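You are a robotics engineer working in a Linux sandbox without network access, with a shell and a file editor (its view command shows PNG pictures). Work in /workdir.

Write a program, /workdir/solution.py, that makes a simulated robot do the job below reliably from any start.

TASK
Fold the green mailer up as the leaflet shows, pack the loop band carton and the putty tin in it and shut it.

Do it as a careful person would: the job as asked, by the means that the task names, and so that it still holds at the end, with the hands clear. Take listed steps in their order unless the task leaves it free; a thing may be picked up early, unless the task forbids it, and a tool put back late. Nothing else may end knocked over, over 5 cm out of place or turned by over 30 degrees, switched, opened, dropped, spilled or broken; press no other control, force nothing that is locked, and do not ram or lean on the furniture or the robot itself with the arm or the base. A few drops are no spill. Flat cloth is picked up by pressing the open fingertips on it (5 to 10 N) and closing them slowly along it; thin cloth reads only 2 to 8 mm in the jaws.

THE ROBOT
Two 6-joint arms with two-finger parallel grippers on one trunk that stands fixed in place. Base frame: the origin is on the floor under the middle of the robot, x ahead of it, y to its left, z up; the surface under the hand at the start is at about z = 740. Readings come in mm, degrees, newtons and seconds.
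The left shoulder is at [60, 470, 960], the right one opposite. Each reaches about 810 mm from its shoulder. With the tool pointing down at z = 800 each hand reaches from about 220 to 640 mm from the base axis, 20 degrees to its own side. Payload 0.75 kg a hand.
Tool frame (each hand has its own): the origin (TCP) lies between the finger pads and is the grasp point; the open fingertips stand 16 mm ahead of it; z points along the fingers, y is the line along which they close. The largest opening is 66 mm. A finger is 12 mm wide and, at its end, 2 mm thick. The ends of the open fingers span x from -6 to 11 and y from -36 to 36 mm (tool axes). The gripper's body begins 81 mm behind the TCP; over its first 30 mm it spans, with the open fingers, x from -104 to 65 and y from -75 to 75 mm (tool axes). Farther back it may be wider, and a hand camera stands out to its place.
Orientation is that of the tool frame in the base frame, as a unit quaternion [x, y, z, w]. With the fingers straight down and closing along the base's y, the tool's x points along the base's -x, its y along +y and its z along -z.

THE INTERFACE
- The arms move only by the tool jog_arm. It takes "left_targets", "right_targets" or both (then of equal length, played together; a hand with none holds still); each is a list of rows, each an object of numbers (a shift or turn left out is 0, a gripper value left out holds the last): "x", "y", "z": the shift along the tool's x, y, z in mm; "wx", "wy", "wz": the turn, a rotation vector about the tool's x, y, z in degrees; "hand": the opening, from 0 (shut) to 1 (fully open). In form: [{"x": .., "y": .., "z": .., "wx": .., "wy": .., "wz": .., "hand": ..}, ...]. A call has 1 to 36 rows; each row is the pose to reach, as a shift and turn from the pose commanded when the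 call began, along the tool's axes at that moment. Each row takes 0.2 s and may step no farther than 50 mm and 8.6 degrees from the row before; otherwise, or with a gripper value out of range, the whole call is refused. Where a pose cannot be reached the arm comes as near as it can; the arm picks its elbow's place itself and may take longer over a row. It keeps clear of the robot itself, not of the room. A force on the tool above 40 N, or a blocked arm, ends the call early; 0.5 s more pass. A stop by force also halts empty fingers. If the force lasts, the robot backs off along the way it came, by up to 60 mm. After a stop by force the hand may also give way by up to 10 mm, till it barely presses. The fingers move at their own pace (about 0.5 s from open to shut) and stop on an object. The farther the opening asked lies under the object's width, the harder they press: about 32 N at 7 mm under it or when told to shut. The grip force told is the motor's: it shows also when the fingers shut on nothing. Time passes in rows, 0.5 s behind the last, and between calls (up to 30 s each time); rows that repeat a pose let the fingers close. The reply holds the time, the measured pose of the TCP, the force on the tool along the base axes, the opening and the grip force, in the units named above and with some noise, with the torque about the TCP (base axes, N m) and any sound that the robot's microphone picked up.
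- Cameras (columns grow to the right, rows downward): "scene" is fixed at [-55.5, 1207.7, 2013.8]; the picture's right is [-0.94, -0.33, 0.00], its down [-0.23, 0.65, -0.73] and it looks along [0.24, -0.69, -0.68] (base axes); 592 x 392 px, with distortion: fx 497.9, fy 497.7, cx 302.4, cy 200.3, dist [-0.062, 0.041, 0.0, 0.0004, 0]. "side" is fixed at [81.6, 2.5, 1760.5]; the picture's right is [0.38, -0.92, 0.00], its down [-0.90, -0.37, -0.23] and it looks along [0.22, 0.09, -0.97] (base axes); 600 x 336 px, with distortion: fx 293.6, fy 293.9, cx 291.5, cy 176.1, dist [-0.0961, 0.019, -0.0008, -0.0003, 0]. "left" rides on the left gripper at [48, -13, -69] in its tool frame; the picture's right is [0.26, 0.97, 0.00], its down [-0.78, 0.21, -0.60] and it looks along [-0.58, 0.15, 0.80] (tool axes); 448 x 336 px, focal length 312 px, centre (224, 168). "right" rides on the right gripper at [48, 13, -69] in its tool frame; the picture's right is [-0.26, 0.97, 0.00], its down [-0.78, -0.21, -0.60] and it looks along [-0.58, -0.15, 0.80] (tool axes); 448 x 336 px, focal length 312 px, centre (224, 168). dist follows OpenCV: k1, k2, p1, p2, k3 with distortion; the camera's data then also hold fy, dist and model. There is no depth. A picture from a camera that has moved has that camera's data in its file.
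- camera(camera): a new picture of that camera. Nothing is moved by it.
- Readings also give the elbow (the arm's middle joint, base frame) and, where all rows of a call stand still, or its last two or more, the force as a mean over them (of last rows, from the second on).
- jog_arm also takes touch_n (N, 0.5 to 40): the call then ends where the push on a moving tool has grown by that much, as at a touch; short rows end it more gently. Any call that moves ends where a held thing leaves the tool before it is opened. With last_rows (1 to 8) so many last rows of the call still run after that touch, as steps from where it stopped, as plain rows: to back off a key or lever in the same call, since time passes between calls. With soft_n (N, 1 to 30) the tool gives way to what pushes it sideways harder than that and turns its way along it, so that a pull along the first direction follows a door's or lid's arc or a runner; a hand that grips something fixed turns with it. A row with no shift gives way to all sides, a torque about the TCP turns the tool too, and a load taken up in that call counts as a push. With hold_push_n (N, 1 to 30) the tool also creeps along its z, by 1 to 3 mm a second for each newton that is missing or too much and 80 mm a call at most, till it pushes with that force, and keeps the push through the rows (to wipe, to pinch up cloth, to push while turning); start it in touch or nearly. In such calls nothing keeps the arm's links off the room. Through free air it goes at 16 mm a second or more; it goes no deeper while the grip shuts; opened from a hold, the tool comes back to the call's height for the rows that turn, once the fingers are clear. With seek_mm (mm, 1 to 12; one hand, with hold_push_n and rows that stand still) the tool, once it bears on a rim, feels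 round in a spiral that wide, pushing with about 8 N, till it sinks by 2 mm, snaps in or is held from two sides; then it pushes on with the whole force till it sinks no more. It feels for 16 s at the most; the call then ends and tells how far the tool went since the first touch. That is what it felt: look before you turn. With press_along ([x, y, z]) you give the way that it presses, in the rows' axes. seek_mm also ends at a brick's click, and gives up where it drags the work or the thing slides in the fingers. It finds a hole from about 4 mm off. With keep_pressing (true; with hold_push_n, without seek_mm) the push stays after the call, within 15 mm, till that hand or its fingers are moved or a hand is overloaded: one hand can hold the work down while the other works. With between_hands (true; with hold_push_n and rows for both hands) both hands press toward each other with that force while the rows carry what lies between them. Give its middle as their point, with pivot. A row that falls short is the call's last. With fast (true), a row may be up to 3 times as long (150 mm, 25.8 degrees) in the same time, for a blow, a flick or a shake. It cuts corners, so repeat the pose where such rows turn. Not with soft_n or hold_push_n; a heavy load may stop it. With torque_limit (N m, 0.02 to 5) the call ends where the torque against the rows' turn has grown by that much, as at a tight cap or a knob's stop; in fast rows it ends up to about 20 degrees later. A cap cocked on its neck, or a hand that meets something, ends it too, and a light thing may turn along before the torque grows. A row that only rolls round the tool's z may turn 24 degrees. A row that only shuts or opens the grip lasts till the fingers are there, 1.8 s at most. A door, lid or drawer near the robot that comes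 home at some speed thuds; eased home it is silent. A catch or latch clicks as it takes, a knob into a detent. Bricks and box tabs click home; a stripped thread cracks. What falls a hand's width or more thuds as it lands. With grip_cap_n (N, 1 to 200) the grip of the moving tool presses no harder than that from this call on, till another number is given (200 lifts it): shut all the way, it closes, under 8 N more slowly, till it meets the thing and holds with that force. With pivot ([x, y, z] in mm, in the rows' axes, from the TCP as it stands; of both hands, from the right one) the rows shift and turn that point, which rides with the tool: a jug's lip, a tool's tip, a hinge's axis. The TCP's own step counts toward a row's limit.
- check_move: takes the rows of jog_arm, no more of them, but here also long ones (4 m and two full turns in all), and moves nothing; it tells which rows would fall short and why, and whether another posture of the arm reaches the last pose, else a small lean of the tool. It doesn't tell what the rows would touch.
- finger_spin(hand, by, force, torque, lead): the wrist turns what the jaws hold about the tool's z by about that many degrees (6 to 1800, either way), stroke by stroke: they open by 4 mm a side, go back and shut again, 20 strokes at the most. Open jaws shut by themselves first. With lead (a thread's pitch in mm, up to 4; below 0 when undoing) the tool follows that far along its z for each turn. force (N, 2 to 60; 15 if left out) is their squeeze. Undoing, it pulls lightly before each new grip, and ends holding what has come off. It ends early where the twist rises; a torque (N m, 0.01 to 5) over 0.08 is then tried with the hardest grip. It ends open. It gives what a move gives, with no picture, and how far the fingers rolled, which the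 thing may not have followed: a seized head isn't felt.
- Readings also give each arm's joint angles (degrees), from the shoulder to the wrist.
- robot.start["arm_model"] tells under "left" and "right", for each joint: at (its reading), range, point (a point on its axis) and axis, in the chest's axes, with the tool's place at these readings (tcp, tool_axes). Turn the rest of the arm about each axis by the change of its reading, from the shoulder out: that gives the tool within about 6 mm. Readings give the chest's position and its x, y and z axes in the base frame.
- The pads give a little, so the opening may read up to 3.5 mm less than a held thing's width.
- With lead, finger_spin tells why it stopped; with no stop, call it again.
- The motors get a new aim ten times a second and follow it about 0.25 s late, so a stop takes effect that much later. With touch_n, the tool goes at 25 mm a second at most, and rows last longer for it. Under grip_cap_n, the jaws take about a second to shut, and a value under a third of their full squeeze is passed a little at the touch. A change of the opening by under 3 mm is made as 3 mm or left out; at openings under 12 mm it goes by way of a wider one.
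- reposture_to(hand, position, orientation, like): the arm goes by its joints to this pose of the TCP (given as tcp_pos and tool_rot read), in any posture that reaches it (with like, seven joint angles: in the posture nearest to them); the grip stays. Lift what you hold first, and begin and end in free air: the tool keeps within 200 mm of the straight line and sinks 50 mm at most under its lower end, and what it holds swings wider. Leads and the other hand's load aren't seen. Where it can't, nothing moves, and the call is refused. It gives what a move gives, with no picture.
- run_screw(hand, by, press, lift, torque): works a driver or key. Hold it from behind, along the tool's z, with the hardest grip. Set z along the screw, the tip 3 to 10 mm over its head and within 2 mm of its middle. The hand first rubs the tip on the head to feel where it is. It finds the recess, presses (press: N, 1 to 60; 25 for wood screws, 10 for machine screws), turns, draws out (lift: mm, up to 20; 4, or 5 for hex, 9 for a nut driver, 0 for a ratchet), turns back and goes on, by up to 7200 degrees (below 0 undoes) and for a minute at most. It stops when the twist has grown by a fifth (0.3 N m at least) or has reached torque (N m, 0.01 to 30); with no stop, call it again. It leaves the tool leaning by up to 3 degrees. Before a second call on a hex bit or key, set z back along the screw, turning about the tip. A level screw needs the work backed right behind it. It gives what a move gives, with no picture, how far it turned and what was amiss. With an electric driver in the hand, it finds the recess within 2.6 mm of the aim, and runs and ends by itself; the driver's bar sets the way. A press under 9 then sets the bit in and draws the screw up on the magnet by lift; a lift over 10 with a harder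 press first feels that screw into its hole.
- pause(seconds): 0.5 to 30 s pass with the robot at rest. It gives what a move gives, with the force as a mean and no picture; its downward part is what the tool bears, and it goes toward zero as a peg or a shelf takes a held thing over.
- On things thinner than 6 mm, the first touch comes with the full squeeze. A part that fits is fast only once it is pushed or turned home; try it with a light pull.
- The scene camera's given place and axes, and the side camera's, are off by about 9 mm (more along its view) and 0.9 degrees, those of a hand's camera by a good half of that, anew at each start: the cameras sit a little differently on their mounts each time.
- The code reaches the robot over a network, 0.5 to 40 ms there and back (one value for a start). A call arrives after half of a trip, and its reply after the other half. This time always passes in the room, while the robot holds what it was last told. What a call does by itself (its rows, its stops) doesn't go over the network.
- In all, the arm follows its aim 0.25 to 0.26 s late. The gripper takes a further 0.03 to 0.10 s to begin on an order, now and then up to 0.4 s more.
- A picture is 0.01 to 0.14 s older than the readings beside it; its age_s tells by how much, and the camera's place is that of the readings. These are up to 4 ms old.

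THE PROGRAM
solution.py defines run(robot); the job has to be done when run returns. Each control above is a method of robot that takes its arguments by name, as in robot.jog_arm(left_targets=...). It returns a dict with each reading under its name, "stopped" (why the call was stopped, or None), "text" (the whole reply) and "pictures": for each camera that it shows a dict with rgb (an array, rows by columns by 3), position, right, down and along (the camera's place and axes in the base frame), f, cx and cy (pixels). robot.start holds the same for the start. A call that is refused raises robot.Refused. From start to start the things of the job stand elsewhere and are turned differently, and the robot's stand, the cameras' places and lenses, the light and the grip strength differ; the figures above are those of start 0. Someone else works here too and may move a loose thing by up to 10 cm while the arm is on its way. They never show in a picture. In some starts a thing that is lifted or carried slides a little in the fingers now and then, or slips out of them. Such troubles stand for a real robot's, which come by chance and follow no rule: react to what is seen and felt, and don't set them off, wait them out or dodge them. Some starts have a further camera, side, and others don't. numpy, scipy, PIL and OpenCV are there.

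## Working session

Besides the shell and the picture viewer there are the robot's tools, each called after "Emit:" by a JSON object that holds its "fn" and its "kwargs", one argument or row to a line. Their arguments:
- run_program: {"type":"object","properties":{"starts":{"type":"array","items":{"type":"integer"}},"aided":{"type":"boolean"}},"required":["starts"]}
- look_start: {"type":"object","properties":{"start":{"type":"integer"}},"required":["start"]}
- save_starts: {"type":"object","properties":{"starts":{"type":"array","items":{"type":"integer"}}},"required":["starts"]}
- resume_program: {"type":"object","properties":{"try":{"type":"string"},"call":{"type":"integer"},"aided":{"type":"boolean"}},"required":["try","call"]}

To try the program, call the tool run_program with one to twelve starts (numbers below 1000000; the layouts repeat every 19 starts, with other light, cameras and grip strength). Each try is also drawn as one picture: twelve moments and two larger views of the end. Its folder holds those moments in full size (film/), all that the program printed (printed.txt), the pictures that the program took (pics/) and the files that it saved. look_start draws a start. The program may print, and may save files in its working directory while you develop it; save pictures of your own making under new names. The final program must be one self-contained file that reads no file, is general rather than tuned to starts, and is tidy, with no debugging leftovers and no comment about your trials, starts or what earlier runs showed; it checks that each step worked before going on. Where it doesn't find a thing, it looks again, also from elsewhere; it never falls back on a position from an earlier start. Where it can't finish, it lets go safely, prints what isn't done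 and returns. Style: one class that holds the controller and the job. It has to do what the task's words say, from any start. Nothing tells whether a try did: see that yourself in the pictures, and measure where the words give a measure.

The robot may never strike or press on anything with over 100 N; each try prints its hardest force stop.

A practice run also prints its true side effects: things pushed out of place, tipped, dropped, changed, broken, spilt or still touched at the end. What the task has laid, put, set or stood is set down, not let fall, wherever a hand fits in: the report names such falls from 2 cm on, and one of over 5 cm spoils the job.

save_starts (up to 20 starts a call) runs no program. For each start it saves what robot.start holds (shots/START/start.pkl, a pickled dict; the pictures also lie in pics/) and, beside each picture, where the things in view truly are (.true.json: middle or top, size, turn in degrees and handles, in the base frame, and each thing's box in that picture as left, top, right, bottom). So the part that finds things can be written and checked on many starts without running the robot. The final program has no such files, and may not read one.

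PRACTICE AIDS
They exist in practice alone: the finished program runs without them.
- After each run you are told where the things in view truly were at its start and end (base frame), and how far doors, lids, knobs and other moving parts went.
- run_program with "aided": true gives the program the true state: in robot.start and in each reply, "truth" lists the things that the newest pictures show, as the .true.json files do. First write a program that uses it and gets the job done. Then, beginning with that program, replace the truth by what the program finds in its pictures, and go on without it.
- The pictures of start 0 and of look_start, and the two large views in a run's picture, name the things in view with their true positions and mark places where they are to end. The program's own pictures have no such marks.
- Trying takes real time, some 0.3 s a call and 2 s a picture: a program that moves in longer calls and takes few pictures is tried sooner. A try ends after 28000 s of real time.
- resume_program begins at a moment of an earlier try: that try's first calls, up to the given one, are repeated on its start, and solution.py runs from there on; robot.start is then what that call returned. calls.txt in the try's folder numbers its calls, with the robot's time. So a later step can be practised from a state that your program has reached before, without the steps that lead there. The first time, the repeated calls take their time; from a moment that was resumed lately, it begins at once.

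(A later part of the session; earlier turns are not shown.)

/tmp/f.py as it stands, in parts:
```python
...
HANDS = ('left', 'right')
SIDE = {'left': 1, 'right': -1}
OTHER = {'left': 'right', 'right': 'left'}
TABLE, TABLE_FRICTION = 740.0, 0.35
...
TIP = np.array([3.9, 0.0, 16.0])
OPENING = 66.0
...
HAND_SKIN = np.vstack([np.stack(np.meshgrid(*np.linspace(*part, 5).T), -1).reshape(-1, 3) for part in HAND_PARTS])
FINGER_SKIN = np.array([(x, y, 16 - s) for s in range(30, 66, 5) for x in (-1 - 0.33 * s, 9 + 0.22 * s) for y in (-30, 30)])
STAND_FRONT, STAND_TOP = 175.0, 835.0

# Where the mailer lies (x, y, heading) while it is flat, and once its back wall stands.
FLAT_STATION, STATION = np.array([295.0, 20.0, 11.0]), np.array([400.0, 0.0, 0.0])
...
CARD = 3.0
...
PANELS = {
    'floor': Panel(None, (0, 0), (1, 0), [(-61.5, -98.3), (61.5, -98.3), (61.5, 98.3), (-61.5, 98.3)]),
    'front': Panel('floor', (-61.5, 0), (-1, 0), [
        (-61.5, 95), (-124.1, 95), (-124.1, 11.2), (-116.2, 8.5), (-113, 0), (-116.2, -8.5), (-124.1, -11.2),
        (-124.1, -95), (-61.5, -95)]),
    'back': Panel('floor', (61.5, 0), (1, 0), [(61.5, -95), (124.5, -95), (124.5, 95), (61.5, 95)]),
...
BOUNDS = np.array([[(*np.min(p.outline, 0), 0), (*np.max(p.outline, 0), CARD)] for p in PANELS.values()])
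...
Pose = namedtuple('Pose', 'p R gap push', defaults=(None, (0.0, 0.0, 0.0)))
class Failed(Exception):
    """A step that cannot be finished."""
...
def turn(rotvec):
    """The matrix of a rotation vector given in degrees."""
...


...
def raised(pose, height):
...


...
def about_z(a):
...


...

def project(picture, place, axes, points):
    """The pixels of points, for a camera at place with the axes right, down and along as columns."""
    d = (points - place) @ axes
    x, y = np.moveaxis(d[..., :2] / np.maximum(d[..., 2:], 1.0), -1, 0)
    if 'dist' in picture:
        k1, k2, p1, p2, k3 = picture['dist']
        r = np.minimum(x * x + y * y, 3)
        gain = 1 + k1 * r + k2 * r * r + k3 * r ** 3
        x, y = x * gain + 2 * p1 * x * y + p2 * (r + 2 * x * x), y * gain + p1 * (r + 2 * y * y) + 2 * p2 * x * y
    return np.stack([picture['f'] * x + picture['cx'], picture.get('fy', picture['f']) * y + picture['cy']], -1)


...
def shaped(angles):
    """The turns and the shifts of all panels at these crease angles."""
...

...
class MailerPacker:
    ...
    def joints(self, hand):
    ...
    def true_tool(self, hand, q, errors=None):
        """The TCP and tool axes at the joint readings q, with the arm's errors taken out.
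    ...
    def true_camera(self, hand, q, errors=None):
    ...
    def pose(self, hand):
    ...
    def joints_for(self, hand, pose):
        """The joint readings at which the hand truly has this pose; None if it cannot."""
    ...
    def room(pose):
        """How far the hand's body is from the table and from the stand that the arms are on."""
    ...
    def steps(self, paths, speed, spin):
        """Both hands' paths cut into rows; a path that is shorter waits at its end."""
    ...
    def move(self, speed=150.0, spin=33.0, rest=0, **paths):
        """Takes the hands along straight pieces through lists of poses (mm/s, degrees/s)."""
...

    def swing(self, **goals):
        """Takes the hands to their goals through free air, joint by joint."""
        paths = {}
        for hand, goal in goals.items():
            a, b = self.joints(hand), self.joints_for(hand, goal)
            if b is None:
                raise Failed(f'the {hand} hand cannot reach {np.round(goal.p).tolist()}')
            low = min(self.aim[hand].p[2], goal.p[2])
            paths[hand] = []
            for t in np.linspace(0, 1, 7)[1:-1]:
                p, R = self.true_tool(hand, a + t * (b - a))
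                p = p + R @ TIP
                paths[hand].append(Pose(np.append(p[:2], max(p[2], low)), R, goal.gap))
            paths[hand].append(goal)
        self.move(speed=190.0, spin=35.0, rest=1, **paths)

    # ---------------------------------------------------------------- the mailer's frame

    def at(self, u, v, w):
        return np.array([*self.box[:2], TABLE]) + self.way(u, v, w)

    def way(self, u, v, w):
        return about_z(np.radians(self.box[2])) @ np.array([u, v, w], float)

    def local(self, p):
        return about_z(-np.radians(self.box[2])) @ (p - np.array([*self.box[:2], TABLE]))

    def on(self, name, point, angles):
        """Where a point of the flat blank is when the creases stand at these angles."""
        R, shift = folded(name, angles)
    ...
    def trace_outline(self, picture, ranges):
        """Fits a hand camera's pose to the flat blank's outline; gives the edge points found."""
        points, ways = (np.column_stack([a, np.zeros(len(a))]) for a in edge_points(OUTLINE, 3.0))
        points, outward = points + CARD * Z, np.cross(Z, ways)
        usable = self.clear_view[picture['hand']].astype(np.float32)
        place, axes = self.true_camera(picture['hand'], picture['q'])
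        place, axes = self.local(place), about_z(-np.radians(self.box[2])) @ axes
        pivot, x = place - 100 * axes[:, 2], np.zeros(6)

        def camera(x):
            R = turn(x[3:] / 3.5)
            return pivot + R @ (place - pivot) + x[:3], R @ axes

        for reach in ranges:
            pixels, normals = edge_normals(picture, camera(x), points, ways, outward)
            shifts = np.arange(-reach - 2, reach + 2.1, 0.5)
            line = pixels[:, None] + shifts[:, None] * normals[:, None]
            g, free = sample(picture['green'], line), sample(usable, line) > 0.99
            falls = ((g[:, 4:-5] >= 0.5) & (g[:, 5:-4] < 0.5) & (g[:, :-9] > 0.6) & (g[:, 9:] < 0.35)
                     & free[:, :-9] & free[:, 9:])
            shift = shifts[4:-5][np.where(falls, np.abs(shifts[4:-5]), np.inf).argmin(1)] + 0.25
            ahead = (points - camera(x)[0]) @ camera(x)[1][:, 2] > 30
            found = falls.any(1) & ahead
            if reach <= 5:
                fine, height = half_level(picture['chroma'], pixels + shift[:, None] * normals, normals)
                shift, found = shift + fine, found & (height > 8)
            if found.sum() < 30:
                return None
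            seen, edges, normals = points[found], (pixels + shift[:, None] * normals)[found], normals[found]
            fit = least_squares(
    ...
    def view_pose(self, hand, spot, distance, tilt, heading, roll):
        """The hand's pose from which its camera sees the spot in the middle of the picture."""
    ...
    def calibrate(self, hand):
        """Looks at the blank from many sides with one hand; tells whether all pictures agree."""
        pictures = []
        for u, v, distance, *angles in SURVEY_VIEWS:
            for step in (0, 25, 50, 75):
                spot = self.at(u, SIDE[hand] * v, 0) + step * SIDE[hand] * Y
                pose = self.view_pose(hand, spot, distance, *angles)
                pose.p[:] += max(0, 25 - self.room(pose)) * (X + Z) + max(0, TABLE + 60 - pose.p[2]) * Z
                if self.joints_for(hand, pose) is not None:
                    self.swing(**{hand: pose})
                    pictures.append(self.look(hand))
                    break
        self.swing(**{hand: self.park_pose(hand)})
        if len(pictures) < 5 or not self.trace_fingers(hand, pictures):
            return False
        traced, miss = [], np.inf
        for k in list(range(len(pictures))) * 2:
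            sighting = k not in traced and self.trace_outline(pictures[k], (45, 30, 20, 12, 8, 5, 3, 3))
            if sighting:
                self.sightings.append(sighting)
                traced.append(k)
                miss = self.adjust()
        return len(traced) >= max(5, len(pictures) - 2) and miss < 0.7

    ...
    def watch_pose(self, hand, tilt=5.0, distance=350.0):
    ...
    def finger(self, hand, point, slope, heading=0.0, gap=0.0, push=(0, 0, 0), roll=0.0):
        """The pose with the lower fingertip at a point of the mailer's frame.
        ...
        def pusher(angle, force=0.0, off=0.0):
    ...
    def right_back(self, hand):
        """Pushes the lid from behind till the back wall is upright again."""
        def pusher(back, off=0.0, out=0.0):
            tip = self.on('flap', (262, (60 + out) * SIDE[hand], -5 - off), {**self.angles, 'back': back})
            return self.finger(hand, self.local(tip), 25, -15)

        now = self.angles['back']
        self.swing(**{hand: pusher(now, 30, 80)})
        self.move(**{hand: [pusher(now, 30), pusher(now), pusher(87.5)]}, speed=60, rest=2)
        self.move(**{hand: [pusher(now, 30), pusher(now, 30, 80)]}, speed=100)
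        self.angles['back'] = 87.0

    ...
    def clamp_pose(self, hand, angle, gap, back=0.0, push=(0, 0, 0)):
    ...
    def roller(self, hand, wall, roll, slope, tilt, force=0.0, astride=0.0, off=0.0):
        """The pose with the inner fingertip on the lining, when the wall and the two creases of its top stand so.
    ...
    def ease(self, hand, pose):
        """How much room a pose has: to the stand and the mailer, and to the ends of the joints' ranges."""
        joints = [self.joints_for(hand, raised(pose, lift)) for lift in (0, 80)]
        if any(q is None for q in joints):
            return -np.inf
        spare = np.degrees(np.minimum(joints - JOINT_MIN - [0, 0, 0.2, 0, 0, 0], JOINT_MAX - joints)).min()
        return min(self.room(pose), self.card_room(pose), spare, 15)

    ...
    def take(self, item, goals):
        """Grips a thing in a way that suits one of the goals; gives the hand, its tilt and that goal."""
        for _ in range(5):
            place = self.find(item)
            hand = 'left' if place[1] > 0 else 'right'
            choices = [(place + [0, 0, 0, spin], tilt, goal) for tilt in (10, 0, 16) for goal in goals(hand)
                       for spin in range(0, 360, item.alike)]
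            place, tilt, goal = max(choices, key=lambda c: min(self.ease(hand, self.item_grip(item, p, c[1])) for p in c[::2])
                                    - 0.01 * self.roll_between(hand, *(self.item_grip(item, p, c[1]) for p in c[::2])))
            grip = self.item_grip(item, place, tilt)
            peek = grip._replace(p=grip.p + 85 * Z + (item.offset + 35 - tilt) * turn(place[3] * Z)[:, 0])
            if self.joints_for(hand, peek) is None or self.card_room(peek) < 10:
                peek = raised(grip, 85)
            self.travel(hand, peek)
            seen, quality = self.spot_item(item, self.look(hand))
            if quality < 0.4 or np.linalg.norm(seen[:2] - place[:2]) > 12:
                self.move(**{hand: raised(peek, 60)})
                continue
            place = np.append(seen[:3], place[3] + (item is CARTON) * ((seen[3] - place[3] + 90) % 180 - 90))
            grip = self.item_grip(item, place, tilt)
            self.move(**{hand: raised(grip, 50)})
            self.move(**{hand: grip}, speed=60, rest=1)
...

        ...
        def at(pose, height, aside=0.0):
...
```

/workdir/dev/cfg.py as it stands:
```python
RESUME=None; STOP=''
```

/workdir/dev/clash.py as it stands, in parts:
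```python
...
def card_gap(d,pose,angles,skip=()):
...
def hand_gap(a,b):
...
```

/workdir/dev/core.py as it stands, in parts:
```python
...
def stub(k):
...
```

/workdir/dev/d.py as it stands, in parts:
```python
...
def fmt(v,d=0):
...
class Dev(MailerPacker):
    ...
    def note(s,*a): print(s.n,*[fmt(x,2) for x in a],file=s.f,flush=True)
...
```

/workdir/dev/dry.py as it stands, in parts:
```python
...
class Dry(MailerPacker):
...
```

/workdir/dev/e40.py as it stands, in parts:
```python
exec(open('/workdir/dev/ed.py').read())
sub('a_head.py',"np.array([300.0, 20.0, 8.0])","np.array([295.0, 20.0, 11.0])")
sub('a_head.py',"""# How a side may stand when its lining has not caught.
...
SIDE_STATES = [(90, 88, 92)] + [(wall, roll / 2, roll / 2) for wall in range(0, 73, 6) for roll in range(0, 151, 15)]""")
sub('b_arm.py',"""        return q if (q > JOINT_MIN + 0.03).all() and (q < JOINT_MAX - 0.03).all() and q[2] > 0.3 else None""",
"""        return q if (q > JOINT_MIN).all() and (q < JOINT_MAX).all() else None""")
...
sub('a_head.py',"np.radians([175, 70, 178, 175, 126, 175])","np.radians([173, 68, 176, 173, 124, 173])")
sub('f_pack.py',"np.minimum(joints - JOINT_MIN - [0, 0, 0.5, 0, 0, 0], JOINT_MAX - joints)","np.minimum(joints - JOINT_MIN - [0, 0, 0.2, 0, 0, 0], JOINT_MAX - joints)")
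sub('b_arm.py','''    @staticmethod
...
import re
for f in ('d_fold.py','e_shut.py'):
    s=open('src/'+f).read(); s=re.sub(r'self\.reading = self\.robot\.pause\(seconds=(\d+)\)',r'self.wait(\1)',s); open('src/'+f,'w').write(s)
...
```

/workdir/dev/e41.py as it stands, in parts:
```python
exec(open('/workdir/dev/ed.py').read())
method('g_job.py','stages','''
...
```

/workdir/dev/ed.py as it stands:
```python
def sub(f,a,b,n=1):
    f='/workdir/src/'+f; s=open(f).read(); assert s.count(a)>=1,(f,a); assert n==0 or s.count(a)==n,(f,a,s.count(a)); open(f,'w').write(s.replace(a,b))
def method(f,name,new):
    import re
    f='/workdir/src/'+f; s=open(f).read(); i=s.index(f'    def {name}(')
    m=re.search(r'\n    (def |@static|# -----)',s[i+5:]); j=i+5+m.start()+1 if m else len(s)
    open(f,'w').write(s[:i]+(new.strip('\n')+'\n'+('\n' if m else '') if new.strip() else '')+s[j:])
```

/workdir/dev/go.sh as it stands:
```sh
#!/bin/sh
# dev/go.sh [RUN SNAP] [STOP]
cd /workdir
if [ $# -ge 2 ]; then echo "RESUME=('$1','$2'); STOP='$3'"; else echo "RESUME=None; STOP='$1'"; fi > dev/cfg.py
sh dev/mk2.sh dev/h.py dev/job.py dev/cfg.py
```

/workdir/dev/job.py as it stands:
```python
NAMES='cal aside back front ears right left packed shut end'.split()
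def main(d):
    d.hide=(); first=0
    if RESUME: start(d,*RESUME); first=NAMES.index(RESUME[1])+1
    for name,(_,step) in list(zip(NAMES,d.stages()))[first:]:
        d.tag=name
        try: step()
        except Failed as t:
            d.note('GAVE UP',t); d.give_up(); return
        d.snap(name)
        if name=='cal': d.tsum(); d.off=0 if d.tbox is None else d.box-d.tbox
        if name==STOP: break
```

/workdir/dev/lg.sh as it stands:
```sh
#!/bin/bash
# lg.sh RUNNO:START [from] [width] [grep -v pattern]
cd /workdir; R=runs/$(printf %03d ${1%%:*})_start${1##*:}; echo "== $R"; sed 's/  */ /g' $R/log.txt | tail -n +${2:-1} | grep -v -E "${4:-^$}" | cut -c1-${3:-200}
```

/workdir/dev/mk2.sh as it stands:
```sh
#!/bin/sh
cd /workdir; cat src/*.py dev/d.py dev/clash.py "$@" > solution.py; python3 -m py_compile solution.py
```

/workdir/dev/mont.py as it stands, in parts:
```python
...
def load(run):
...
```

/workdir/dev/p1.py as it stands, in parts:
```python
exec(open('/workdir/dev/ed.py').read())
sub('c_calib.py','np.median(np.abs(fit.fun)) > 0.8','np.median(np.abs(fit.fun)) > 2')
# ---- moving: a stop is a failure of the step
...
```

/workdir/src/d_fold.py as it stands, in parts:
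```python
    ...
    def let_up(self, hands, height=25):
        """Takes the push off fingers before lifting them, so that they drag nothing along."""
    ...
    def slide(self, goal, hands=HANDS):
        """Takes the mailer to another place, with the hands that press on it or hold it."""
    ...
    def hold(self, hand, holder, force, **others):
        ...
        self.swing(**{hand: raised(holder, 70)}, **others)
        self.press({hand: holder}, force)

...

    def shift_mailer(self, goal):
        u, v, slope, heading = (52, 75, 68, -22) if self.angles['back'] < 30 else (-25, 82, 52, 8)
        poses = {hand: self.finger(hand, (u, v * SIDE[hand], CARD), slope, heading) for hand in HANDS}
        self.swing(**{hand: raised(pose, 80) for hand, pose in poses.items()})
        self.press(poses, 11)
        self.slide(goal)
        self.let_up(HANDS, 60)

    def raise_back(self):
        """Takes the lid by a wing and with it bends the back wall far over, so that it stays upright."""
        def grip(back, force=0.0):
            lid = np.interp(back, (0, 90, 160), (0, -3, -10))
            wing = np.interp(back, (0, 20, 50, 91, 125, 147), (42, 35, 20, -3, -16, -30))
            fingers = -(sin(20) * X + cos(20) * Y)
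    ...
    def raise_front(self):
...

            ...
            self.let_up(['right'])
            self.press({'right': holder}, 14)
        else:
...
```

```bash
cd /workdir; cat > dev/ang.py <<'E'
exec(open('/workdir/dev/core.py').read())
rec=load(sys.argv[1]); a,b=map(int,sys.argv[2].split('-')); h=sys.argv[3]; keys=sys.argv[4].split(','); d=stub(16)
for r in rec:
    if a<=r['n']<=b and 'aim' in r:
        d.reading=r['reply']; d.errors=r['errors']; d.box=r['box']; p=d.pose(h); A=Pose(*r['aim'][h]); B=about_z(-np.radians(d.box[2])); t={}; at=''
        for x in r['reply'].get('truth',[]):
            if x['name']=='green mailer': at='@%d,%d y%d'%(*x['centre'][:2],x['yaw']+90)
            elif 'now' in x: t[''.join(w[0] for w in x['name'].split()[2:]).upper()]=x['now']
        print(r['n'],'aim',fmt(d.local(A.p)),'g',fmt(A.gap),'err',fmt(B@(p.p-A.p)),'F',fmt(B@r['reply'][h+'_ft_force']),at,' '.join(f'{k}:{t[k]:.0f}' for k in keys if k in t))
E
python3 dev/ang.py 66:5 277-294 right BW,L,RLW,ROW,RBE; for k in 8 13; do bash dev/lg.sh 66:$k 1 400 | awk '/SNAP ears/{f=1} f' | sed -E 's/ (L)(BE|FE):[-0-9.]+//g; s/\(the readings[^@]*//; s/the force on the tool passed its limit//' | grep -vE "chink|pry |held|crushed" | cut -c1-170 | sed -n 3,8p; done; grep -c righted runs/066_start{2,6,10,12,16}/log.txt
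```

```text
277 aim 116,-140,198 g 0 err 3,-3,-1 F -15,-3,1 @408,4 y0 BW:84 L:-0 RLW:-1
278 aim 73,-60,202 g 0 err 2,-1,0 F 18,8,-5 @408,4 y0 BW:88 L:-0 RLW:-1
279 aim 116,-140,198 g 0 err 2,-2,1 F 18,5,-5 @408,4 y0 BW:88 L:-0 RLW:-1
280 aim -10,-200,76 g 66 err 2,2,1 F 11,7,-4 @408,4 y0 RLW:4 ROW:0 RBE:88
281 aim -10,-200,14 g 66 err -0,1,1 F 2,1,4 @408,4 y0 RLW:4 ROW:0 RBE:88
282 aim -10,-200,6 g 66 err -1,-0,0 F -6,-4,6 @408,4 y0 L:33 ROW:0 RBE:88
283 aim -10,-196,6 g 66 err 0,2,1 F -7,-7,2 @408,4 y0 RLW:4 ROW:0 RBE:88
284 aim -10,-194,9 g 66 err 0,-0,-1 F 0,-5,-9 @408,4 y0 RLW:4 ROW:1 RBE:88
285 aim -10,-194,10 g 66 err 1,-0,-0 F 2,-3,-8 @408,4 y0 RLW:4 ROW:1 RBE:88
286 aim -10,-194,11 g 66 err 1,0,-0 F 0,-3,-8 @408,4 y0 RLW:4 ROW:2 RBE:88
287 aim -10,-200,9 g 66 err -0,0,-1 F 9,7,-7 @409,5 y1 L:33 ROW:1 RBE:88
288 aim -10,-201,11 g 66 err 1,-1,1 F 0,-2,8 @409,5 y1 L:33 ROW:1 RBE:88
289 aim -10,-197,11 g 66 err -2,3,1 F -7,-7,5 @409,5 y1 L:33 ROW:0 RBE:88
290 aim -12,-134,98 g 66 err 9,-7,2 F -8,-14,3 @413,8 y3 RLW:4 ROW:45 RBE:88
291 aim -10,-211,84 g 66 err 1,0,1 F 10,6,-4 @411,7 y2 L:34 RLW:4 ROW:18
292 aim 0,-238,9 g 0 err -2,-1,-0 F -4,-1,4 @411,7 y2 BW:79 L:34 ROW:18
293 aim -0,-80,97 g 0 err 5,-1,0 F -6,-12,3 @415,12 y4 L:26 RLW:109 ROW:90 RBE:91
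294 aim -0,-53,78 g 0 err 7,-8,-0 F -6,-14,7 @415,12 y4 BW:70 L:26 RLW:61 ROW:90 RBE:99
208 LOC 401,-5,-0 d 2.6,-0.8,-0.6 sh 0.76 RFE=86(83) RBE=90(88)
210 righted @408,-6,742 y0 t0 BW:87.8 FW:87.2 LLW:-6 RFE:82.9
224 pried @411,-4,742 y1 t0 FW:87 L:27.1 LLW:-7.4 RFE:82.9 ROW:16.5
228 rolled @416,0,741 y3 t0 BW:77.6 FW:87.4 RBE:89.2 RFE:89.4 RIW:102.7 RLW:55.5 ROW:88.9 RWT:42.7
229 pinched @415,-1,741 y2 t0 BW:78.6 FW:86.8 RBE:89.4 RFE:89.5 RIW:112 RLW:55 ROW:89.3 RWT:39.3
230 leaned 0 @415,-1,741 y2 t0 BW:79.4 FW:86.7 RBE:89.4 RFE:89.5 RIW:113.3 RLW:54.9 ROW:89.4 RWT:43.4
207 LOC 403,-4,-0 d 1.2,-1.2,0.1 sh 0.76 RFE=86(83) RBE=91(89)
209 righted @399,-1,742 y0 t0 BW:87.9 FW:87.2 LLW:-7.5 RFE:83.4
223 pried @402,2,742 y2 t0 FW:87.9 L:21.9 LLW:-7.5 RFE:83.4 ROW:17.3
227 rolled @406,5,741 y3 t0 BW:79.6 FW:87.6 RBE:89.3 RFE:89.5 RIW:106.5 RLW:60.5 ROW:89.1 RWT:49.5
228 pinched @405,4,741 y3 t0 BW:80.8 FW:87.2 RBE:89.8 RFE:89.6 RIW:117.2 RLW:61 ROW:89.9 RWT:54.6
229 leaned 0 @405,4,741 y3 t0 BW:82 FW:87.2 RBE:90 RFE:89.9 RIW:121.6 RLW:60.5 ROW:90.4 RWT:57.8
runs/066_start2/log.txt:1
runs/066_start6/log.txt:1
runs/066_start10/log.txt:1
runs/066_start12/log.txt:1
runs/066_start16/log.txt:1
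```

```bash
cd /workdir; sed -n 1,32p dev/mont.py | cut -c1-220 | head -20; python3 dev/mont.py 66:15 23-39 c=4 s=0.55 cam=right; grep -n "class\|def " dev/fake.py | head -20
```

```text
import sys,pickle,cv2,numpy as np,glob
# mont.py run [n n n] : montage of the recorded pictures
def load(run):
    run=str(run); n,_,st=run.partition(':'); g=sorted(glob.glob(f'/workdir/runs/{int(n):03d}_start{st or "*"}'))[0]
    f=glob.glob(g+'/**/rec.pkl',recursive=True)[0]
    return pickle.load(open(f,'rb'))
if __name__=='__main__':
    a=sys.argv[1:]; sc=1.0; cols=3; out='a'
    o=[x for x in a if '=' in x]; a=[x for x in a if '=' not in x]; cams=None; crop=None
    for x in o:
        k,v=x.split('=')
        if k=='s': sc=float(v)
        if k=='c': cols=int(v)
        if k=='o': out=v
        if k=='cam': cams=v.split(',')
        if k=='crop': crop=[int(t) for t in v.split(',')]
    rec=load(a[0]); ns=[]
    for x in a[1:]:
        if '-' in x: p,q=x.split('-'); ns+=list(range(int(p),int(q)+1))
        else: ns.append(int(x))
(370, 984, 3)
7:class Fake:
8:    class Refused(Exception): pass
9:    def __init__(s):
19:    def me(s):
23:    def reply(s,text='',pics={}):
32:    def jog_arm(s,left_targets=None,right_targets=None,**k):
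47:    def reposture_to(s,hand,position,orientation): s.cmd[hand]=np.array(position),Rotation.from_quat(orientation).as_matrix(); return s.reply()
48:    def pause(s,seconds): s.t+=seconds; return s.reply()
49:    def camera(s,camera):
```

View /workdir/dev/a.png

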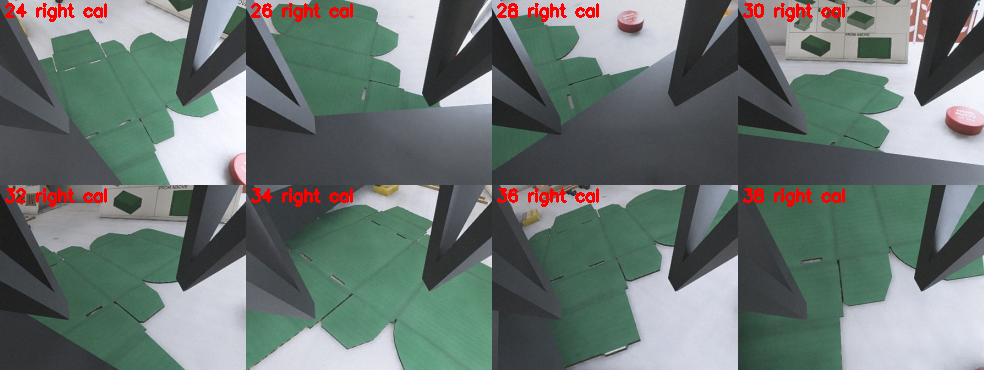

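```bash
cd /workdir; cat > dev/e42.py <<'E'
exec(open('/workdir/dev/ed.py').read())
sub('a_head.py','''def project(picture''','''def past_stand(eye, points):
    """Which points on the table can be seen from eye, over the edge of the robot's stand."""
    share = min(1.0, (STAND_TOP - TABLE) / (eye[2] - TABLE))
    return np.minimum(points[:, 0], points[:, 0] + share * (eye[0] - points[:, 0])) > STAND_FRONT + 10


def project(picture''')
sub('c_calib.py','''        place, axes = self.true_camera(picture['hand'], picture['q'])
''','''        place, axes = self.true_camera(picture['hand'], picture['q'])
        unhidden = past_stand(place, self.at(*points.T))
''')
sub('c_calib.py',"ahead = (points - camera(x)[0]) @ camera(x)[1][:, 2] > 30","ahead = unhidden & ((points - camera(x)[0]) @ camera(x)[1][:, 2] > 30)")
sub('c_calib.py',"past_stand(place, self.at(*points.T))","past_stand(place, self.at(0, 0, 0) + self.way(*points.T).T)")
sub('c_calib.py',"""                pose = self.view_pose(hand, spot, distance, *angles)
                pose.p[:]""","""                pose = self.view_pose(hand, np.append(max(spot[0], 290), spot[1:]), distance, *angles)
                pose.p[:]""")
sub('b_arm.py',"""        return about_z(-np.radians(self.box[2])) @ (p - np.array([*self.box[:2], TABLE]))

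""","""        return (p - np.array([*self.box[:2], TABLE])) @ about_z(np.radians(self.box[2]))
""")
method('f_pack.py','card_room','')
sub('f_pack.py',"min(self.room(pose), self.card_room(pose), spare, 15)","min(self.room(pose), self.card_room([pose], 30)[0], spare, 15)")
sub('f_pack.py',"self.card_room(peek) < 10","self.card_room([peek], 30)[0] < 10")
sub('a_head.py',"""FINGER_SKIN = np.array([(x, y, 16 - s) for s in range(30, 66, 5) for x in (-1 - 0.33 * s, 9 + 0.22 * s) for y in (-30, 30)])
""","""FINGER_SKIN = np.array([(x, side, 16 - s) for s in range(0, 66, 5) for x in (-1 - 0.33 * s, 9 + 0.22 * s) for side in (-1, 1)])
""")
method('b_arm.py','swing','''
    def swing(self, **goals):
        """Takes the hands to their goals through free air."""
        self.move(speed=190.0, spin=35.0, rest=1, **{hand: self.free_path(hand, goal) for hand, goal in goals.items()})

    def free_path(self, hand, goal):
        """A path on which the joints turn evenly, bulged outward or upward as far as the card needs it."""
        start, a, b = self.aim[hand], self.joints(hand), self.joints_for(hand, goal)
        if b is None:
            raise Failed(f'the {hand} hand cannot reach {np.round(goal.p).tolist()}')
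        plain = []
        for t in np.linspace(0, 1, 7)[1:-1]:
            p, R = self.true_tool(hand, a + t * (b - a))
            p = p + R @ TIP
            plain.append(Pose(np.append(p[:2], max(p[2], min(start.p[2], goal.p[2]))), R, goal.gap))
        if self.box is None:
            return plain + [goal]
        enough, best = min(20, *self.card_room([start, goal]) - 2), (-np.inf, plain)
        for out, up in DETOURS:
            path = [pose._replace(p=pose.p + share * (out * SIDE[hand] * Y + up * Z))
                    for pose, share in zip(plain, (0.7, 1, 1, 1, 0.7))]
            poses = self.steps({hand: path + [goal]}, 75, 30)[hand]
            if all(self.joints_for(hand, pose) is not None for pose in poses):
                best = max(best, (self.card_room(poses).min(), path), key=lambda choice: choice[0])
            if best[0] >= enough:
                break
        if out or up: self.note('detour', hand, out, up, enough, best[0])
        return best[1] + [goal]
''')
sub('a_head.py',"""STAND_FRONT, STAND_TOP = 175.0, 835.0
""","""STAND_FRONT, STAND_TOP = 175.0, 835.0
DETOURS = [(0, 0), (30, 0), (0, 30), (60, 0), (50, 50), (0, 80), (110, 20), (100, 100)]
""")
s=open('src/b_arm.py').read().rstrip('\n')+'''

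    def card_room(self, poses, spared=0):
        """How far the hand is from the card at each pose; spared is a length of the fingertips to leave out."""
        turns, shifts = shaped(self.angles)
        fingers, rooms = FINGER_SKIN[FINGER_SKIN[:, 2] <= 16 - spared], []
        for pose in poses:
            skin = np.vstack([HAND_SKIN, fingers * [1, min(pose.gap / 2, 30 if spared else 33), 1]])
            flat = (self.local(pose.p + (skin - TIP) @ pose.R.T) - shifts[:, None]) @ turns
            rooms.append(np.linalg.norm(flat - np.clip(flat, BOUNDS[:, :1], BOUNDS[:, 1:]), axis=-1).min())
        return np.array(rooms)
'''
s=s.replace("min(pose.gap / 2, 30 if spared else 33)","0.45 * pose.gap")
open('src/b_arm.py','w').write(s)
sub('d_fold.py',"""        self.move(**{hand: [pusher(now, 30), pusher(now, 30, 80)]}, speed=100)""","""        self.move(**{hand: [pusher(now, 30), pusher(now, 30, 130)]}, speed=100)""")
sub('d_fold.py',"""self.swing(**{hand: pusher(now, 30, 80)})""","""self.swing(**{hand: pusher(now, 30, 110)})""")
E
python3 dev/e42.py; sed -i 's/^s=.*if not re.match.*$/s="".join(l for l in s.splitlines(True) if not re.match(r"\\s*(if [^:]*: )?self\\.(note|located|shot)\\(",l))/' dev/final.py; python3 dev/final.py /tmp/f.py
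cat > dev/t22.py <<'E'
exec(open('/workdir/dev/core.py').read())
for k in sys.argv[2:]:
    rec=load(f'{sys.argv[1]}:{k}'); d=stub(int(k)%19 if 0 else int(k)); d.note=lambda *a:print(*a)
    cams=[r for r in rec if r['kind']=='cam' and r['n']<40 and r['cam'] in HANDS]
    d.box=cams[0]['box'].copy()
    class R:
        def camera(s,camera):
            r=cams.pop(0); d.reading=r['state']; return r['reply']
    d.robot=R(); d.swing=lambda **k:None
    print(k,[d.calibrate(h) for h in HANDS],d.box)
E
python3 dev/t22.py 66 4 15 17 5
```

```text
1753 lines; longest 137
traced 7 8 0.34124557233953284
traced 7 8 0.35626457154921987
4 [np.True_, np.True_] [274.6  43.    2.6]
traced 8 8 0.34863803877815563
traced 7 8 0.3122002529088849
15 [np.True_, np.True_] [255.1  20.7 -18.9]
traced 8 8 0.31753546625666573
traced 7 8 0.3213402945360088
17 [np.True_, np.True_] [337.6  21.3 -38.6]
traced 8 8 0.2661138892286999
traced 7 8 0.30251706275226975
5 [np.True_, np.True_] [318.1  37.9 -33.9]
```

```bash
cd /workdir; sh dev/go.sh; sed -n 50,69p dev/fake.py | cut -c1-200; timeout 500 python3 dev/fake.py 5 400 | grep -E "detour|calls|TROUBLE|GAVE|SNAP|Error|righted" | cut -c1-90
```

```text
        pic=dict(s.start['pictures'][camera]); me=s.me(); s.pics+=1
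        if camera in HANDS:
            p,R=np.array(s.r[camera+'_tcp_pos']),Rotation.from_quat(s.r[camera+'_tool_rot']).as_matrix(); c,A=s.mount[camera]; cam=p+R@c,R@A
            if me.box is not None and len(me.sightings)>10 and 'right' in me.clear_view: s.box=me.box.copy()
            im=np.full((336,448,3),(200,195,195),np.uint8); B=about_z(-np.radians(s.box[2]))
            uv=np.stack(np.meshgrid(np.arange(448),np.arange(336)),-1).reshape(-1,2)
            dep,gr=cast(shaped(me.angles),B@(cam[0]-[*s.box[:2],740]),rays_of(pic,B@cam[1],uv))
            im[np.isfinite(dep).reshape(336,448)]=(170,130,80); im[gr.reshape(336,448)]=(45,105,60)
            for i,x in s.items.items():
                P=me.corners(i,x)
                if ((P-cam[0])@cam[1][:,2]).min()>5: cv2.fillConvexPoly(im,cv2.convexHull(np.int32(project(pic,*cam,P)*8)),(200,160,30) if i is CARTON else (200,60,50),shift=3)
                if i is CARTON and ((P-cam[0])@cam[1][:,2]).min()>5: cv2.fillConvexPoly(im,cv2.convexHull(np.int32(project(pic,*cam,x[:3]+np.array([(u,v,19) for u in(-50,50) for v in(8,25)])@turn(x[3]
            g=s.r[camera+'_gripper_width']
            for sg in(1,-1):
                P=np.array([(-1.05,33,16),(8.91,33,16),(8.91,34.67,16),(14.49,45.26,-10),(-9.67,35.24,-10),(-15,38,-35),(18,52,-35)])+[0,g/2-33,0]
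                cv2.fillConvexPoly(im,cv2.convexHull(np.int32(project(pic,c,A,P*[1,sg,1])*8)),(50,50,50),shift=3)
            pic['rgb']=cv2.GaussianBlur(im,(0,0),0.7)
        return s.reply(pics={camera:pic})
t=time.time(); f=Fake(); G['run'](f); print('calls',f.n,'pics',f.pics,'sim s',round(f.t),'cpu',round(time.time()-t))
if os.path.exists('log.txt'): print(''.join(l[:170]+'\n' for l in open('log.txt').read().split('\n')[-int(sys.argv[2]) if len(sys.argv)>2 else 0:] if 'heard' not in l and 'click, click' not in l))
calls 353 pics 65 sim s 743 cpu 51
39 SNAP cal
80 SNAP aside
127 detour left 30 0 20 30.17
130 SNAP back
130 detour right 30 0 3.33 4.32
154 SNAP front
168 detour left 30 0 20 24.98
181 SNAP ears
194 detour right 30 0 20 23.84
229 SNAP right
263 SNAP left
275 detour left 100 100 20 18.44
299 detour right 100 100 17.36 15.20
310 SNAP packed
352 SNAP shut
353 SNAP end
```

```bash
cd /workdir; cat > dev/e43.py <<'E'
exec(open('/workdir/dev/ed.py').read())
sub('b_arm.py','''        enough, best = min(20, *self.card_room([start, goal]) - 2), (-np.inf, plain)''','''        enough, best = min(20, *self.card_room([start, goal]) - 2), (-np.inf, plain)''')
sub('b_arm.py','''            if all(self.joints_for(hand, pose) is not None for pose in poses):
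                best = max(best, (self.card_room(poses).min(), path), key=lambda choice: choice[0])
            if best[0] >= enough:
                break
        if out or up: self.note('detour', hand, out, up, enough, best[0])
''','''            if all(self.joints_for(hand, pose) is not None for pose in poses):
                room = self.card_room(poses).min()
                best = max(best, (min(room, enough) - 0.04 * (out + up), path), key=lambda choice: choice[0])
                if room >= enough:
                    break
        if out or up: self.note('detour', hand, best[1][2].p - plain[2].p, enough, best[0])
''')
E
python3 dev/e43.py; cat > dev/t21.py <<'E'
exec(open('/workdir/dev/dry.py').read())
for h in HANDS:
  d=Dry((402,-2,0),{'back':84,'front':87,**{f'{x} {e} ear':86 for x in HANDS for e in('front','back')},'left wing':-6}); d.note=lambda *a:print('  ',*a); d.fingers=True; d.touch=('flap','front')
  d.aim[OTHER[h]]=d.clamp_pose(OTHER[h],87,0); d.aim[h]=d.watch_pose(h)
  d.right_back(h); s=d.aim[h]; g=d.finger(h,(-10,232*SIDE[h],70),80,0,OPENING)
  P=d.steps({h:d.free_path(h,g)},75,30)[h]; print(h,d.card_room(P).round(), min(card_gap(d,p,d.angles)[0] for p in P))
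  full={n:90 for n in PANELS if n.startswith(h) and 'wing' not in n}; d.angles.update(full)
  pose=d.roller(h,90,180,117,28,astride=1); d.aim[h]=pose._replace(p=pose.p+d.way(-35,0,80),gap=40.)
  P=d.steps({h:d.free_path(h,raised(d.finger(h,(-5,90.5*SIDE[h],68),75,90,roll=180),70))},75,30)[h]; print(d.card_room(P).round(),min(hand_gap(p,d.aim[OTHER[h]]) for p in P))
E
python3 dev/t21.py; for k in 2 6 10 12 16; do bash dev/lg.sh 66:$k 1 300 | grep -E "seated|leaned|AGAIN|TROUBLE|opened" | sed -E 's/ (L|R)(BE|FE|OW|LW):[-0-9.]+//g; s/@[^ ]* y[^ ]* t[^ ]*//; s/ (BW|FW):[-0-9.]+//g; s/ (L|R)IW:[-0-9.]+//g' | cut -c1-60 | tr '\n' ';'; echo; done
```

```text
   righted 
   detour left [ 0. 30.  0.] 20 18.8
left [59. 52. 45. 42. 42. 42. 43. 45. 49. 56. 52. 47. 46. 50. 49.] (np.float64(42.16408902080977), 'finger', 'left wing')
[31. 35. 39. 40. 39. 36. 34. 34. 34. 36. 38. 41. 43. 38. 35. 33. 32. 32.] (np.float64(24.319183963840064), 'housing', 'housing')
   righted 
   detour right [  0. -30.   0.] 20 18.8
right [61. 54. 46. 43. 42. 42. 42. 43. 46. 53. 51. 44. 42. 45. 48.] (np.float64(41.06841421168173), 'finger', 'right wing')
[31. 35. 39. 40. 39. 36. 34. 34. 34. 36. 38. 41. 43. 38. 35. 33. 32. 32.] (np.float64(24.305873344821173), 'housing', 'housing')
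89 AGAIN the mailer is not within reach;97 AGAIN the mailer is not within reach;105 AGAIN the mailer is not within reach;113 AGAIN the mailer is not within reach;113 TROUBLE the mailer is not within reach ;123 AGAIN the back wall does not stand;131 AGAIN the mailer is not within reach;139 AGAIN the mailer is not within reach;291 leaned 0  RWT:73.5;292 leaned 0  RWT:74.5;297 seated 2 -3.10,-91.58,66.54  RWT:89.3;329 leaned 0  LWT:75.8 RWT:89.5;330 leaned 0  LWT:76.9 RWT:89.5;335 seated 2 -4.60,90.76,66.13  LWT:90 RWT:89.4;398 opened  LWT:90.4 RWT:89.4;425 opened  L:69.6 LWT:90.3 RWT:89.4 TF:102.7;
71 AGAIN the mailer is not within reach;221 leaned 0  RWT:76.2;222 leaned 0  RWT:77.8;227 seated 2 -6.41,-92.12,66.23  RWT:89.9;258 leaned 0  LWT:78.1 RWT:90;259 leaned 2  LWT:79.5 RWT:90;264 seated 2 -3.78,91.10,66.60  LWT:90 RWT:89.9;329 opened  LWT:90.1 RWT:89.8;356 opened  L:71 LWT:90 RWT:89.8 TF:101;
238 leaned 0  RWT:76.3;239 leaned 0  RWT:77.9;244 seated 2 -4.43,-90.98,65.70  RWT:89.1;275 leaned 0  LWT:77.9 RWT:89.6;276 leaned 2  LWT:79.5 RWT:89.6;281 seated 2 -2.97,92.13,66.68  LWT:87.7 RWT:89.5;354 opened  LWT:88.7 RWT:89.4;384 opened  L:69.1 LWT:88.6 RWT:89.4 TF:102.4;
91 AGAIN the mailer is not within reach;245 leaned 0  RWT:76.9;246 leaned 0  RWT:78.6;251 seated 2 -4.94,-91.29,66.18  RWT:89.9;282 leaned 0  LWT:77 RWT:90.1;283 leaned 0  LWT:78.2 RWT:90.1;288 seated 2 -3.61,91.73,66.33  LWT:89.8 RWT:90;353 opened  LWT:90.2 RWT:90;380 opened  L:70.6 LWT:90.1 RWT:90 TF:101.9;
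210 TROUBLE a hand met something on its way  RWT:22.7;220 AGAIN the right side is not rolled in;234 leaned 0  RWT:74.8;235 leaned 0  RWT:76.3;240 seated 2 -3.70,-90.21,66.69  RWT:93.7;271 leaned 0  LWT:75.4 RWT:93.5;272 leaned 0  LWT:77 RWT:93.5;277 seated 2 -2.79,90.74,66.13  LWT:90.9 RWT:93.4;342 opened  LWT:90.8 RWT:93.3;369 opened  L:69.7 LWT:90.7 RWT:93.4 TF:102.8;
```

```bash
cd /workdir; for k in 2 5 6 8 10 12 13 16 18; do bash dev/lg.sh 66:$k 1 60 | awk '/SNAP aside/{f=1} /SNAP back/{f=0} f&&/LOC/{printf "%s ",$3} END{print ""}'; done; python3 dev/ang.py 66:2 82-102 left BW | cut -c1-90| head -12;  python3 dev/ang.py 66:2 82-102 right BW | cut -c1-90 | head -12; bash dev/lg.sh 66:16 1 260 | grep -E "^(19|20|21)[0-9] " | sed -E 's/ L(BE|FE):[-0-9.]+//g' | grep -v -E "chink|pry " | tail -5
```

```text
349,22,-34 332,38,-17 320,39,-9 315,39,-5 312,37,-2 312,37,-2 309,35,1 305,33,4 304,32,5 403,4,-4 
318,38,-34 308,43,-9 303,36,3 297,31,8 300,32,7 407,2,0 
315,17,-25 308,34,-3 301,29,6 404,5,-3 
319,34,26 305,19,15 408,1,1 
309,-14,14 300,11,11 407,1,-1 
306,-44,-16 309,17,3 301,22,10 406,2,-1 
309,9,16 410,2,2 
315,-7,2 307,16,11 409,0,-1 
322,-86,13 309,-6,13 299,12,12 407,2,1 
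82 aim 52,75,83 g 0 err -0,2,0 F -23,2,-0 @350,25 y-34 BW:-0
83 aim 52,75,11 g 0 err 2,2,3 F 5,-0,2 @350,25 y-34 BW:-0
84 aim 52,75,4 g 0 err -1,2,-1 F 3,1,14 @350,25 y-34 BW:0
85 aim -66,56,4 g 0 err 2,5,-0 F 6,1,1 @332,41 y-17 BW:0
86 aim 57,77,64 g 0 err -2,-1,-0 F -1,1,-8 @332,41 y-17 BW:0
87 aim -82,209,201 g 66 err -0,-2,1 F 1,-11,-0 @332,41 y-17 BW:0
90 aim 52,75,83 g 0 err 0,1,-0 F -13,5,1 @332,41 y-17 BW:0
91 aim 52,75,11 g 0 err 3,2,0 F 1,-1,4 @332,41 y-17 BW:0
92 aim 52,75,4 g 0 err 2,2,-1 F -4,2,13 @332,41 y-17 BW:0
93 aim -26,63,4 g 0 err 3,4,-0 F 10,-3,-0 @321,41 y-9 BW:0
94 aim 57,77,64 g 0 err -1,-0,-1 F -0,0,-8 @321,42 y-9 BW:0
95 aim -82,209,201 g 66 err 0,-2,2 F 1,-10,-1 @321,42 y-9 BW:0
82 aim 52,-75,83 g 0 err 1,-0,0 F -2,-11,2 @350,25 y-34 BW:-0
83 aim 52,-75,11 g 0 err 1,0,1 F 1,1,4 @350,25 y-34 BW:-0
84 aim 52,-75,4 g 0 err 1,-0,-1 F 0,-2,13 @350,25 y-34 BW:0
85 aim 47,-42,4 g 0 err 2,-2,-0 F -1,-15,16 @332,41 y-17 BW:0
86 aim 52,-78,64 g 0 err 1,0,0 F 5,4,-7 @332,41 y-17 BW:0
87 aim -152,-145,201 g 66 err 1,1,2 F 7,9,-1 @332,41 y-17 BW:0
90 aim 52,-75,83 g 0 err 2,-0,-0 F -5,-10,3 @332,41 y-17 BW:0
91 aim 52,-75,11 g 0 err 2,-0,0 F -0,1,5 @332,41 y-17 BW:0
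92 aim 52,-75,4 g 0 err 2,-1,-0 F 1,2,13 @332,41 y-17 BW:0
93 aim 54,-64,4 g 0 err 0,-3,-0 F -7,-14,16 @321,41 y-9 BW:0
94 aim 51,-77,64 g 0 err 0,-0,-1 F 2,2,-8 @321,42 y-9 BW:0
95 aim -152,-145,201 g 66 err 1,2,1 F 7,9,-1 @321,42 y-9 BW:0
192 LOC 400,-4,0 d 1.5,-1.1,0.5 sh 0.72 RFE=87(83) RBE=93(90)
194 righted @395,-7,742 y0 t0 BW:87.7 FW:87.5 LLW:-7.6 RFE:83.3
207 pried @396,-7,742 y1 t0 BW:92.1 FW:87.6 LLW:-7.5 RFE:83.3 ROW:19.3
210 right r -0,-80,97 e 48.0,-54.0,4.6 F -4,-4,-2 g0 stopped in row 36 (right hand): the arm was blocked; the commanded pose is now the measured one @417,12,742 y8 t0 BW:92.1 FW:88.5 RBE:89.8 RFE:85.5 RIW:14.4 ROW:49.7 RWT:22.7
210 TROUBLE a hand met something on its way @417,12,742 y8 t0 BW:92.1 FW:88.5 RBE:89.8 RFE:85.5 RIW:14.4 ROW:49.7 RWT:22.7
```

```bash
cd /workdir; cat > dev/e44.py <<'E'
exec(open('/workdir/dev/ed.py').read())
method('d_fold.py','press','''
    def press(self, **poses):
        """Lowers closed fingers to these poses on the card, and only then adds their push."""
        free = {hand: pose._replace(push=(0, 0, 0)) for hand, pose in poses.items()}
        self.move(**{hand: raised(pose, 8) for hand, pose in free.items()}, speed=100)
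        self.move(**{hand: [raised(free[hand], 1), raised(pose, 1)] for hand, pose in poses.items()}, speed=25, rest=1)
''')
sub('d_fold.py',"self.press({hand: holder}, force)","self.press(**{hand: holder._replace(push=-force * Z)})")
sub('d_fold.py',"self.press({'right': holder}, 14)","self.press(right=holder._replace(push=-14 * Z))")
method('d_fold.py','shift_mailer','''
    def shift_mailer(self, goal):
        """Slides the mailer with two fingers on its floor; the one that has farther to go presses harder."""
        u, v, slope, heading = (52, 88, 68, -22) if self.angles['back'] < 30 else (-25, 82, 52, 8)
        poses = {hand: self.finger(hand, (u, v * SIDE[hand], CARD), slope, heading) for hand in HANDS}
        ways = {hand: [*goal[:2], TABLE] + turn(goal[2] * Z) @ self.local(pose.p) - pose.p for hand, pose in poses.items()}
        longest = max(map(np.linalg.norm, ways.values()))
        self.swing(**{hand: raised(pose, 80) for hand, pose in poses.items()})
        self.press(**{hand: pose._replace(push=-(5 + (7 * np.linalg.norm(ways[hand]) + 5 * max(-ways[hand][0], 0)) / longest) * Z)
                      for hand, pose in poses.items()})
        self.slide(goal)
        self.let_up(HANDS, 60)
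''')
E
python3 dev/e44.py; sh dev/go.sh; timeout 500 python3 dev/fake.py 2 400 | grep -E "detour|calls|TROUBLE|GAVE|SNAP end|Error|righted" | cut -c1-90
```

```text
calls 351 pics 64 sim s 740 cpu 54
125 detour left 0.00,0.00,0.00 20 18.94
128 detour right 0.00,-30.00,0.00 3.18 1.98
166 detour left 0.00,30.00,0.00 20 18.80
192 detour right 0.00,-30.00,0.00 20 18.80
273 detour left 0.00,0.00,0.00 20 14.90
297 detour right 0.00,0.00,0.00 18.17 12.00
351 SNAP end
```

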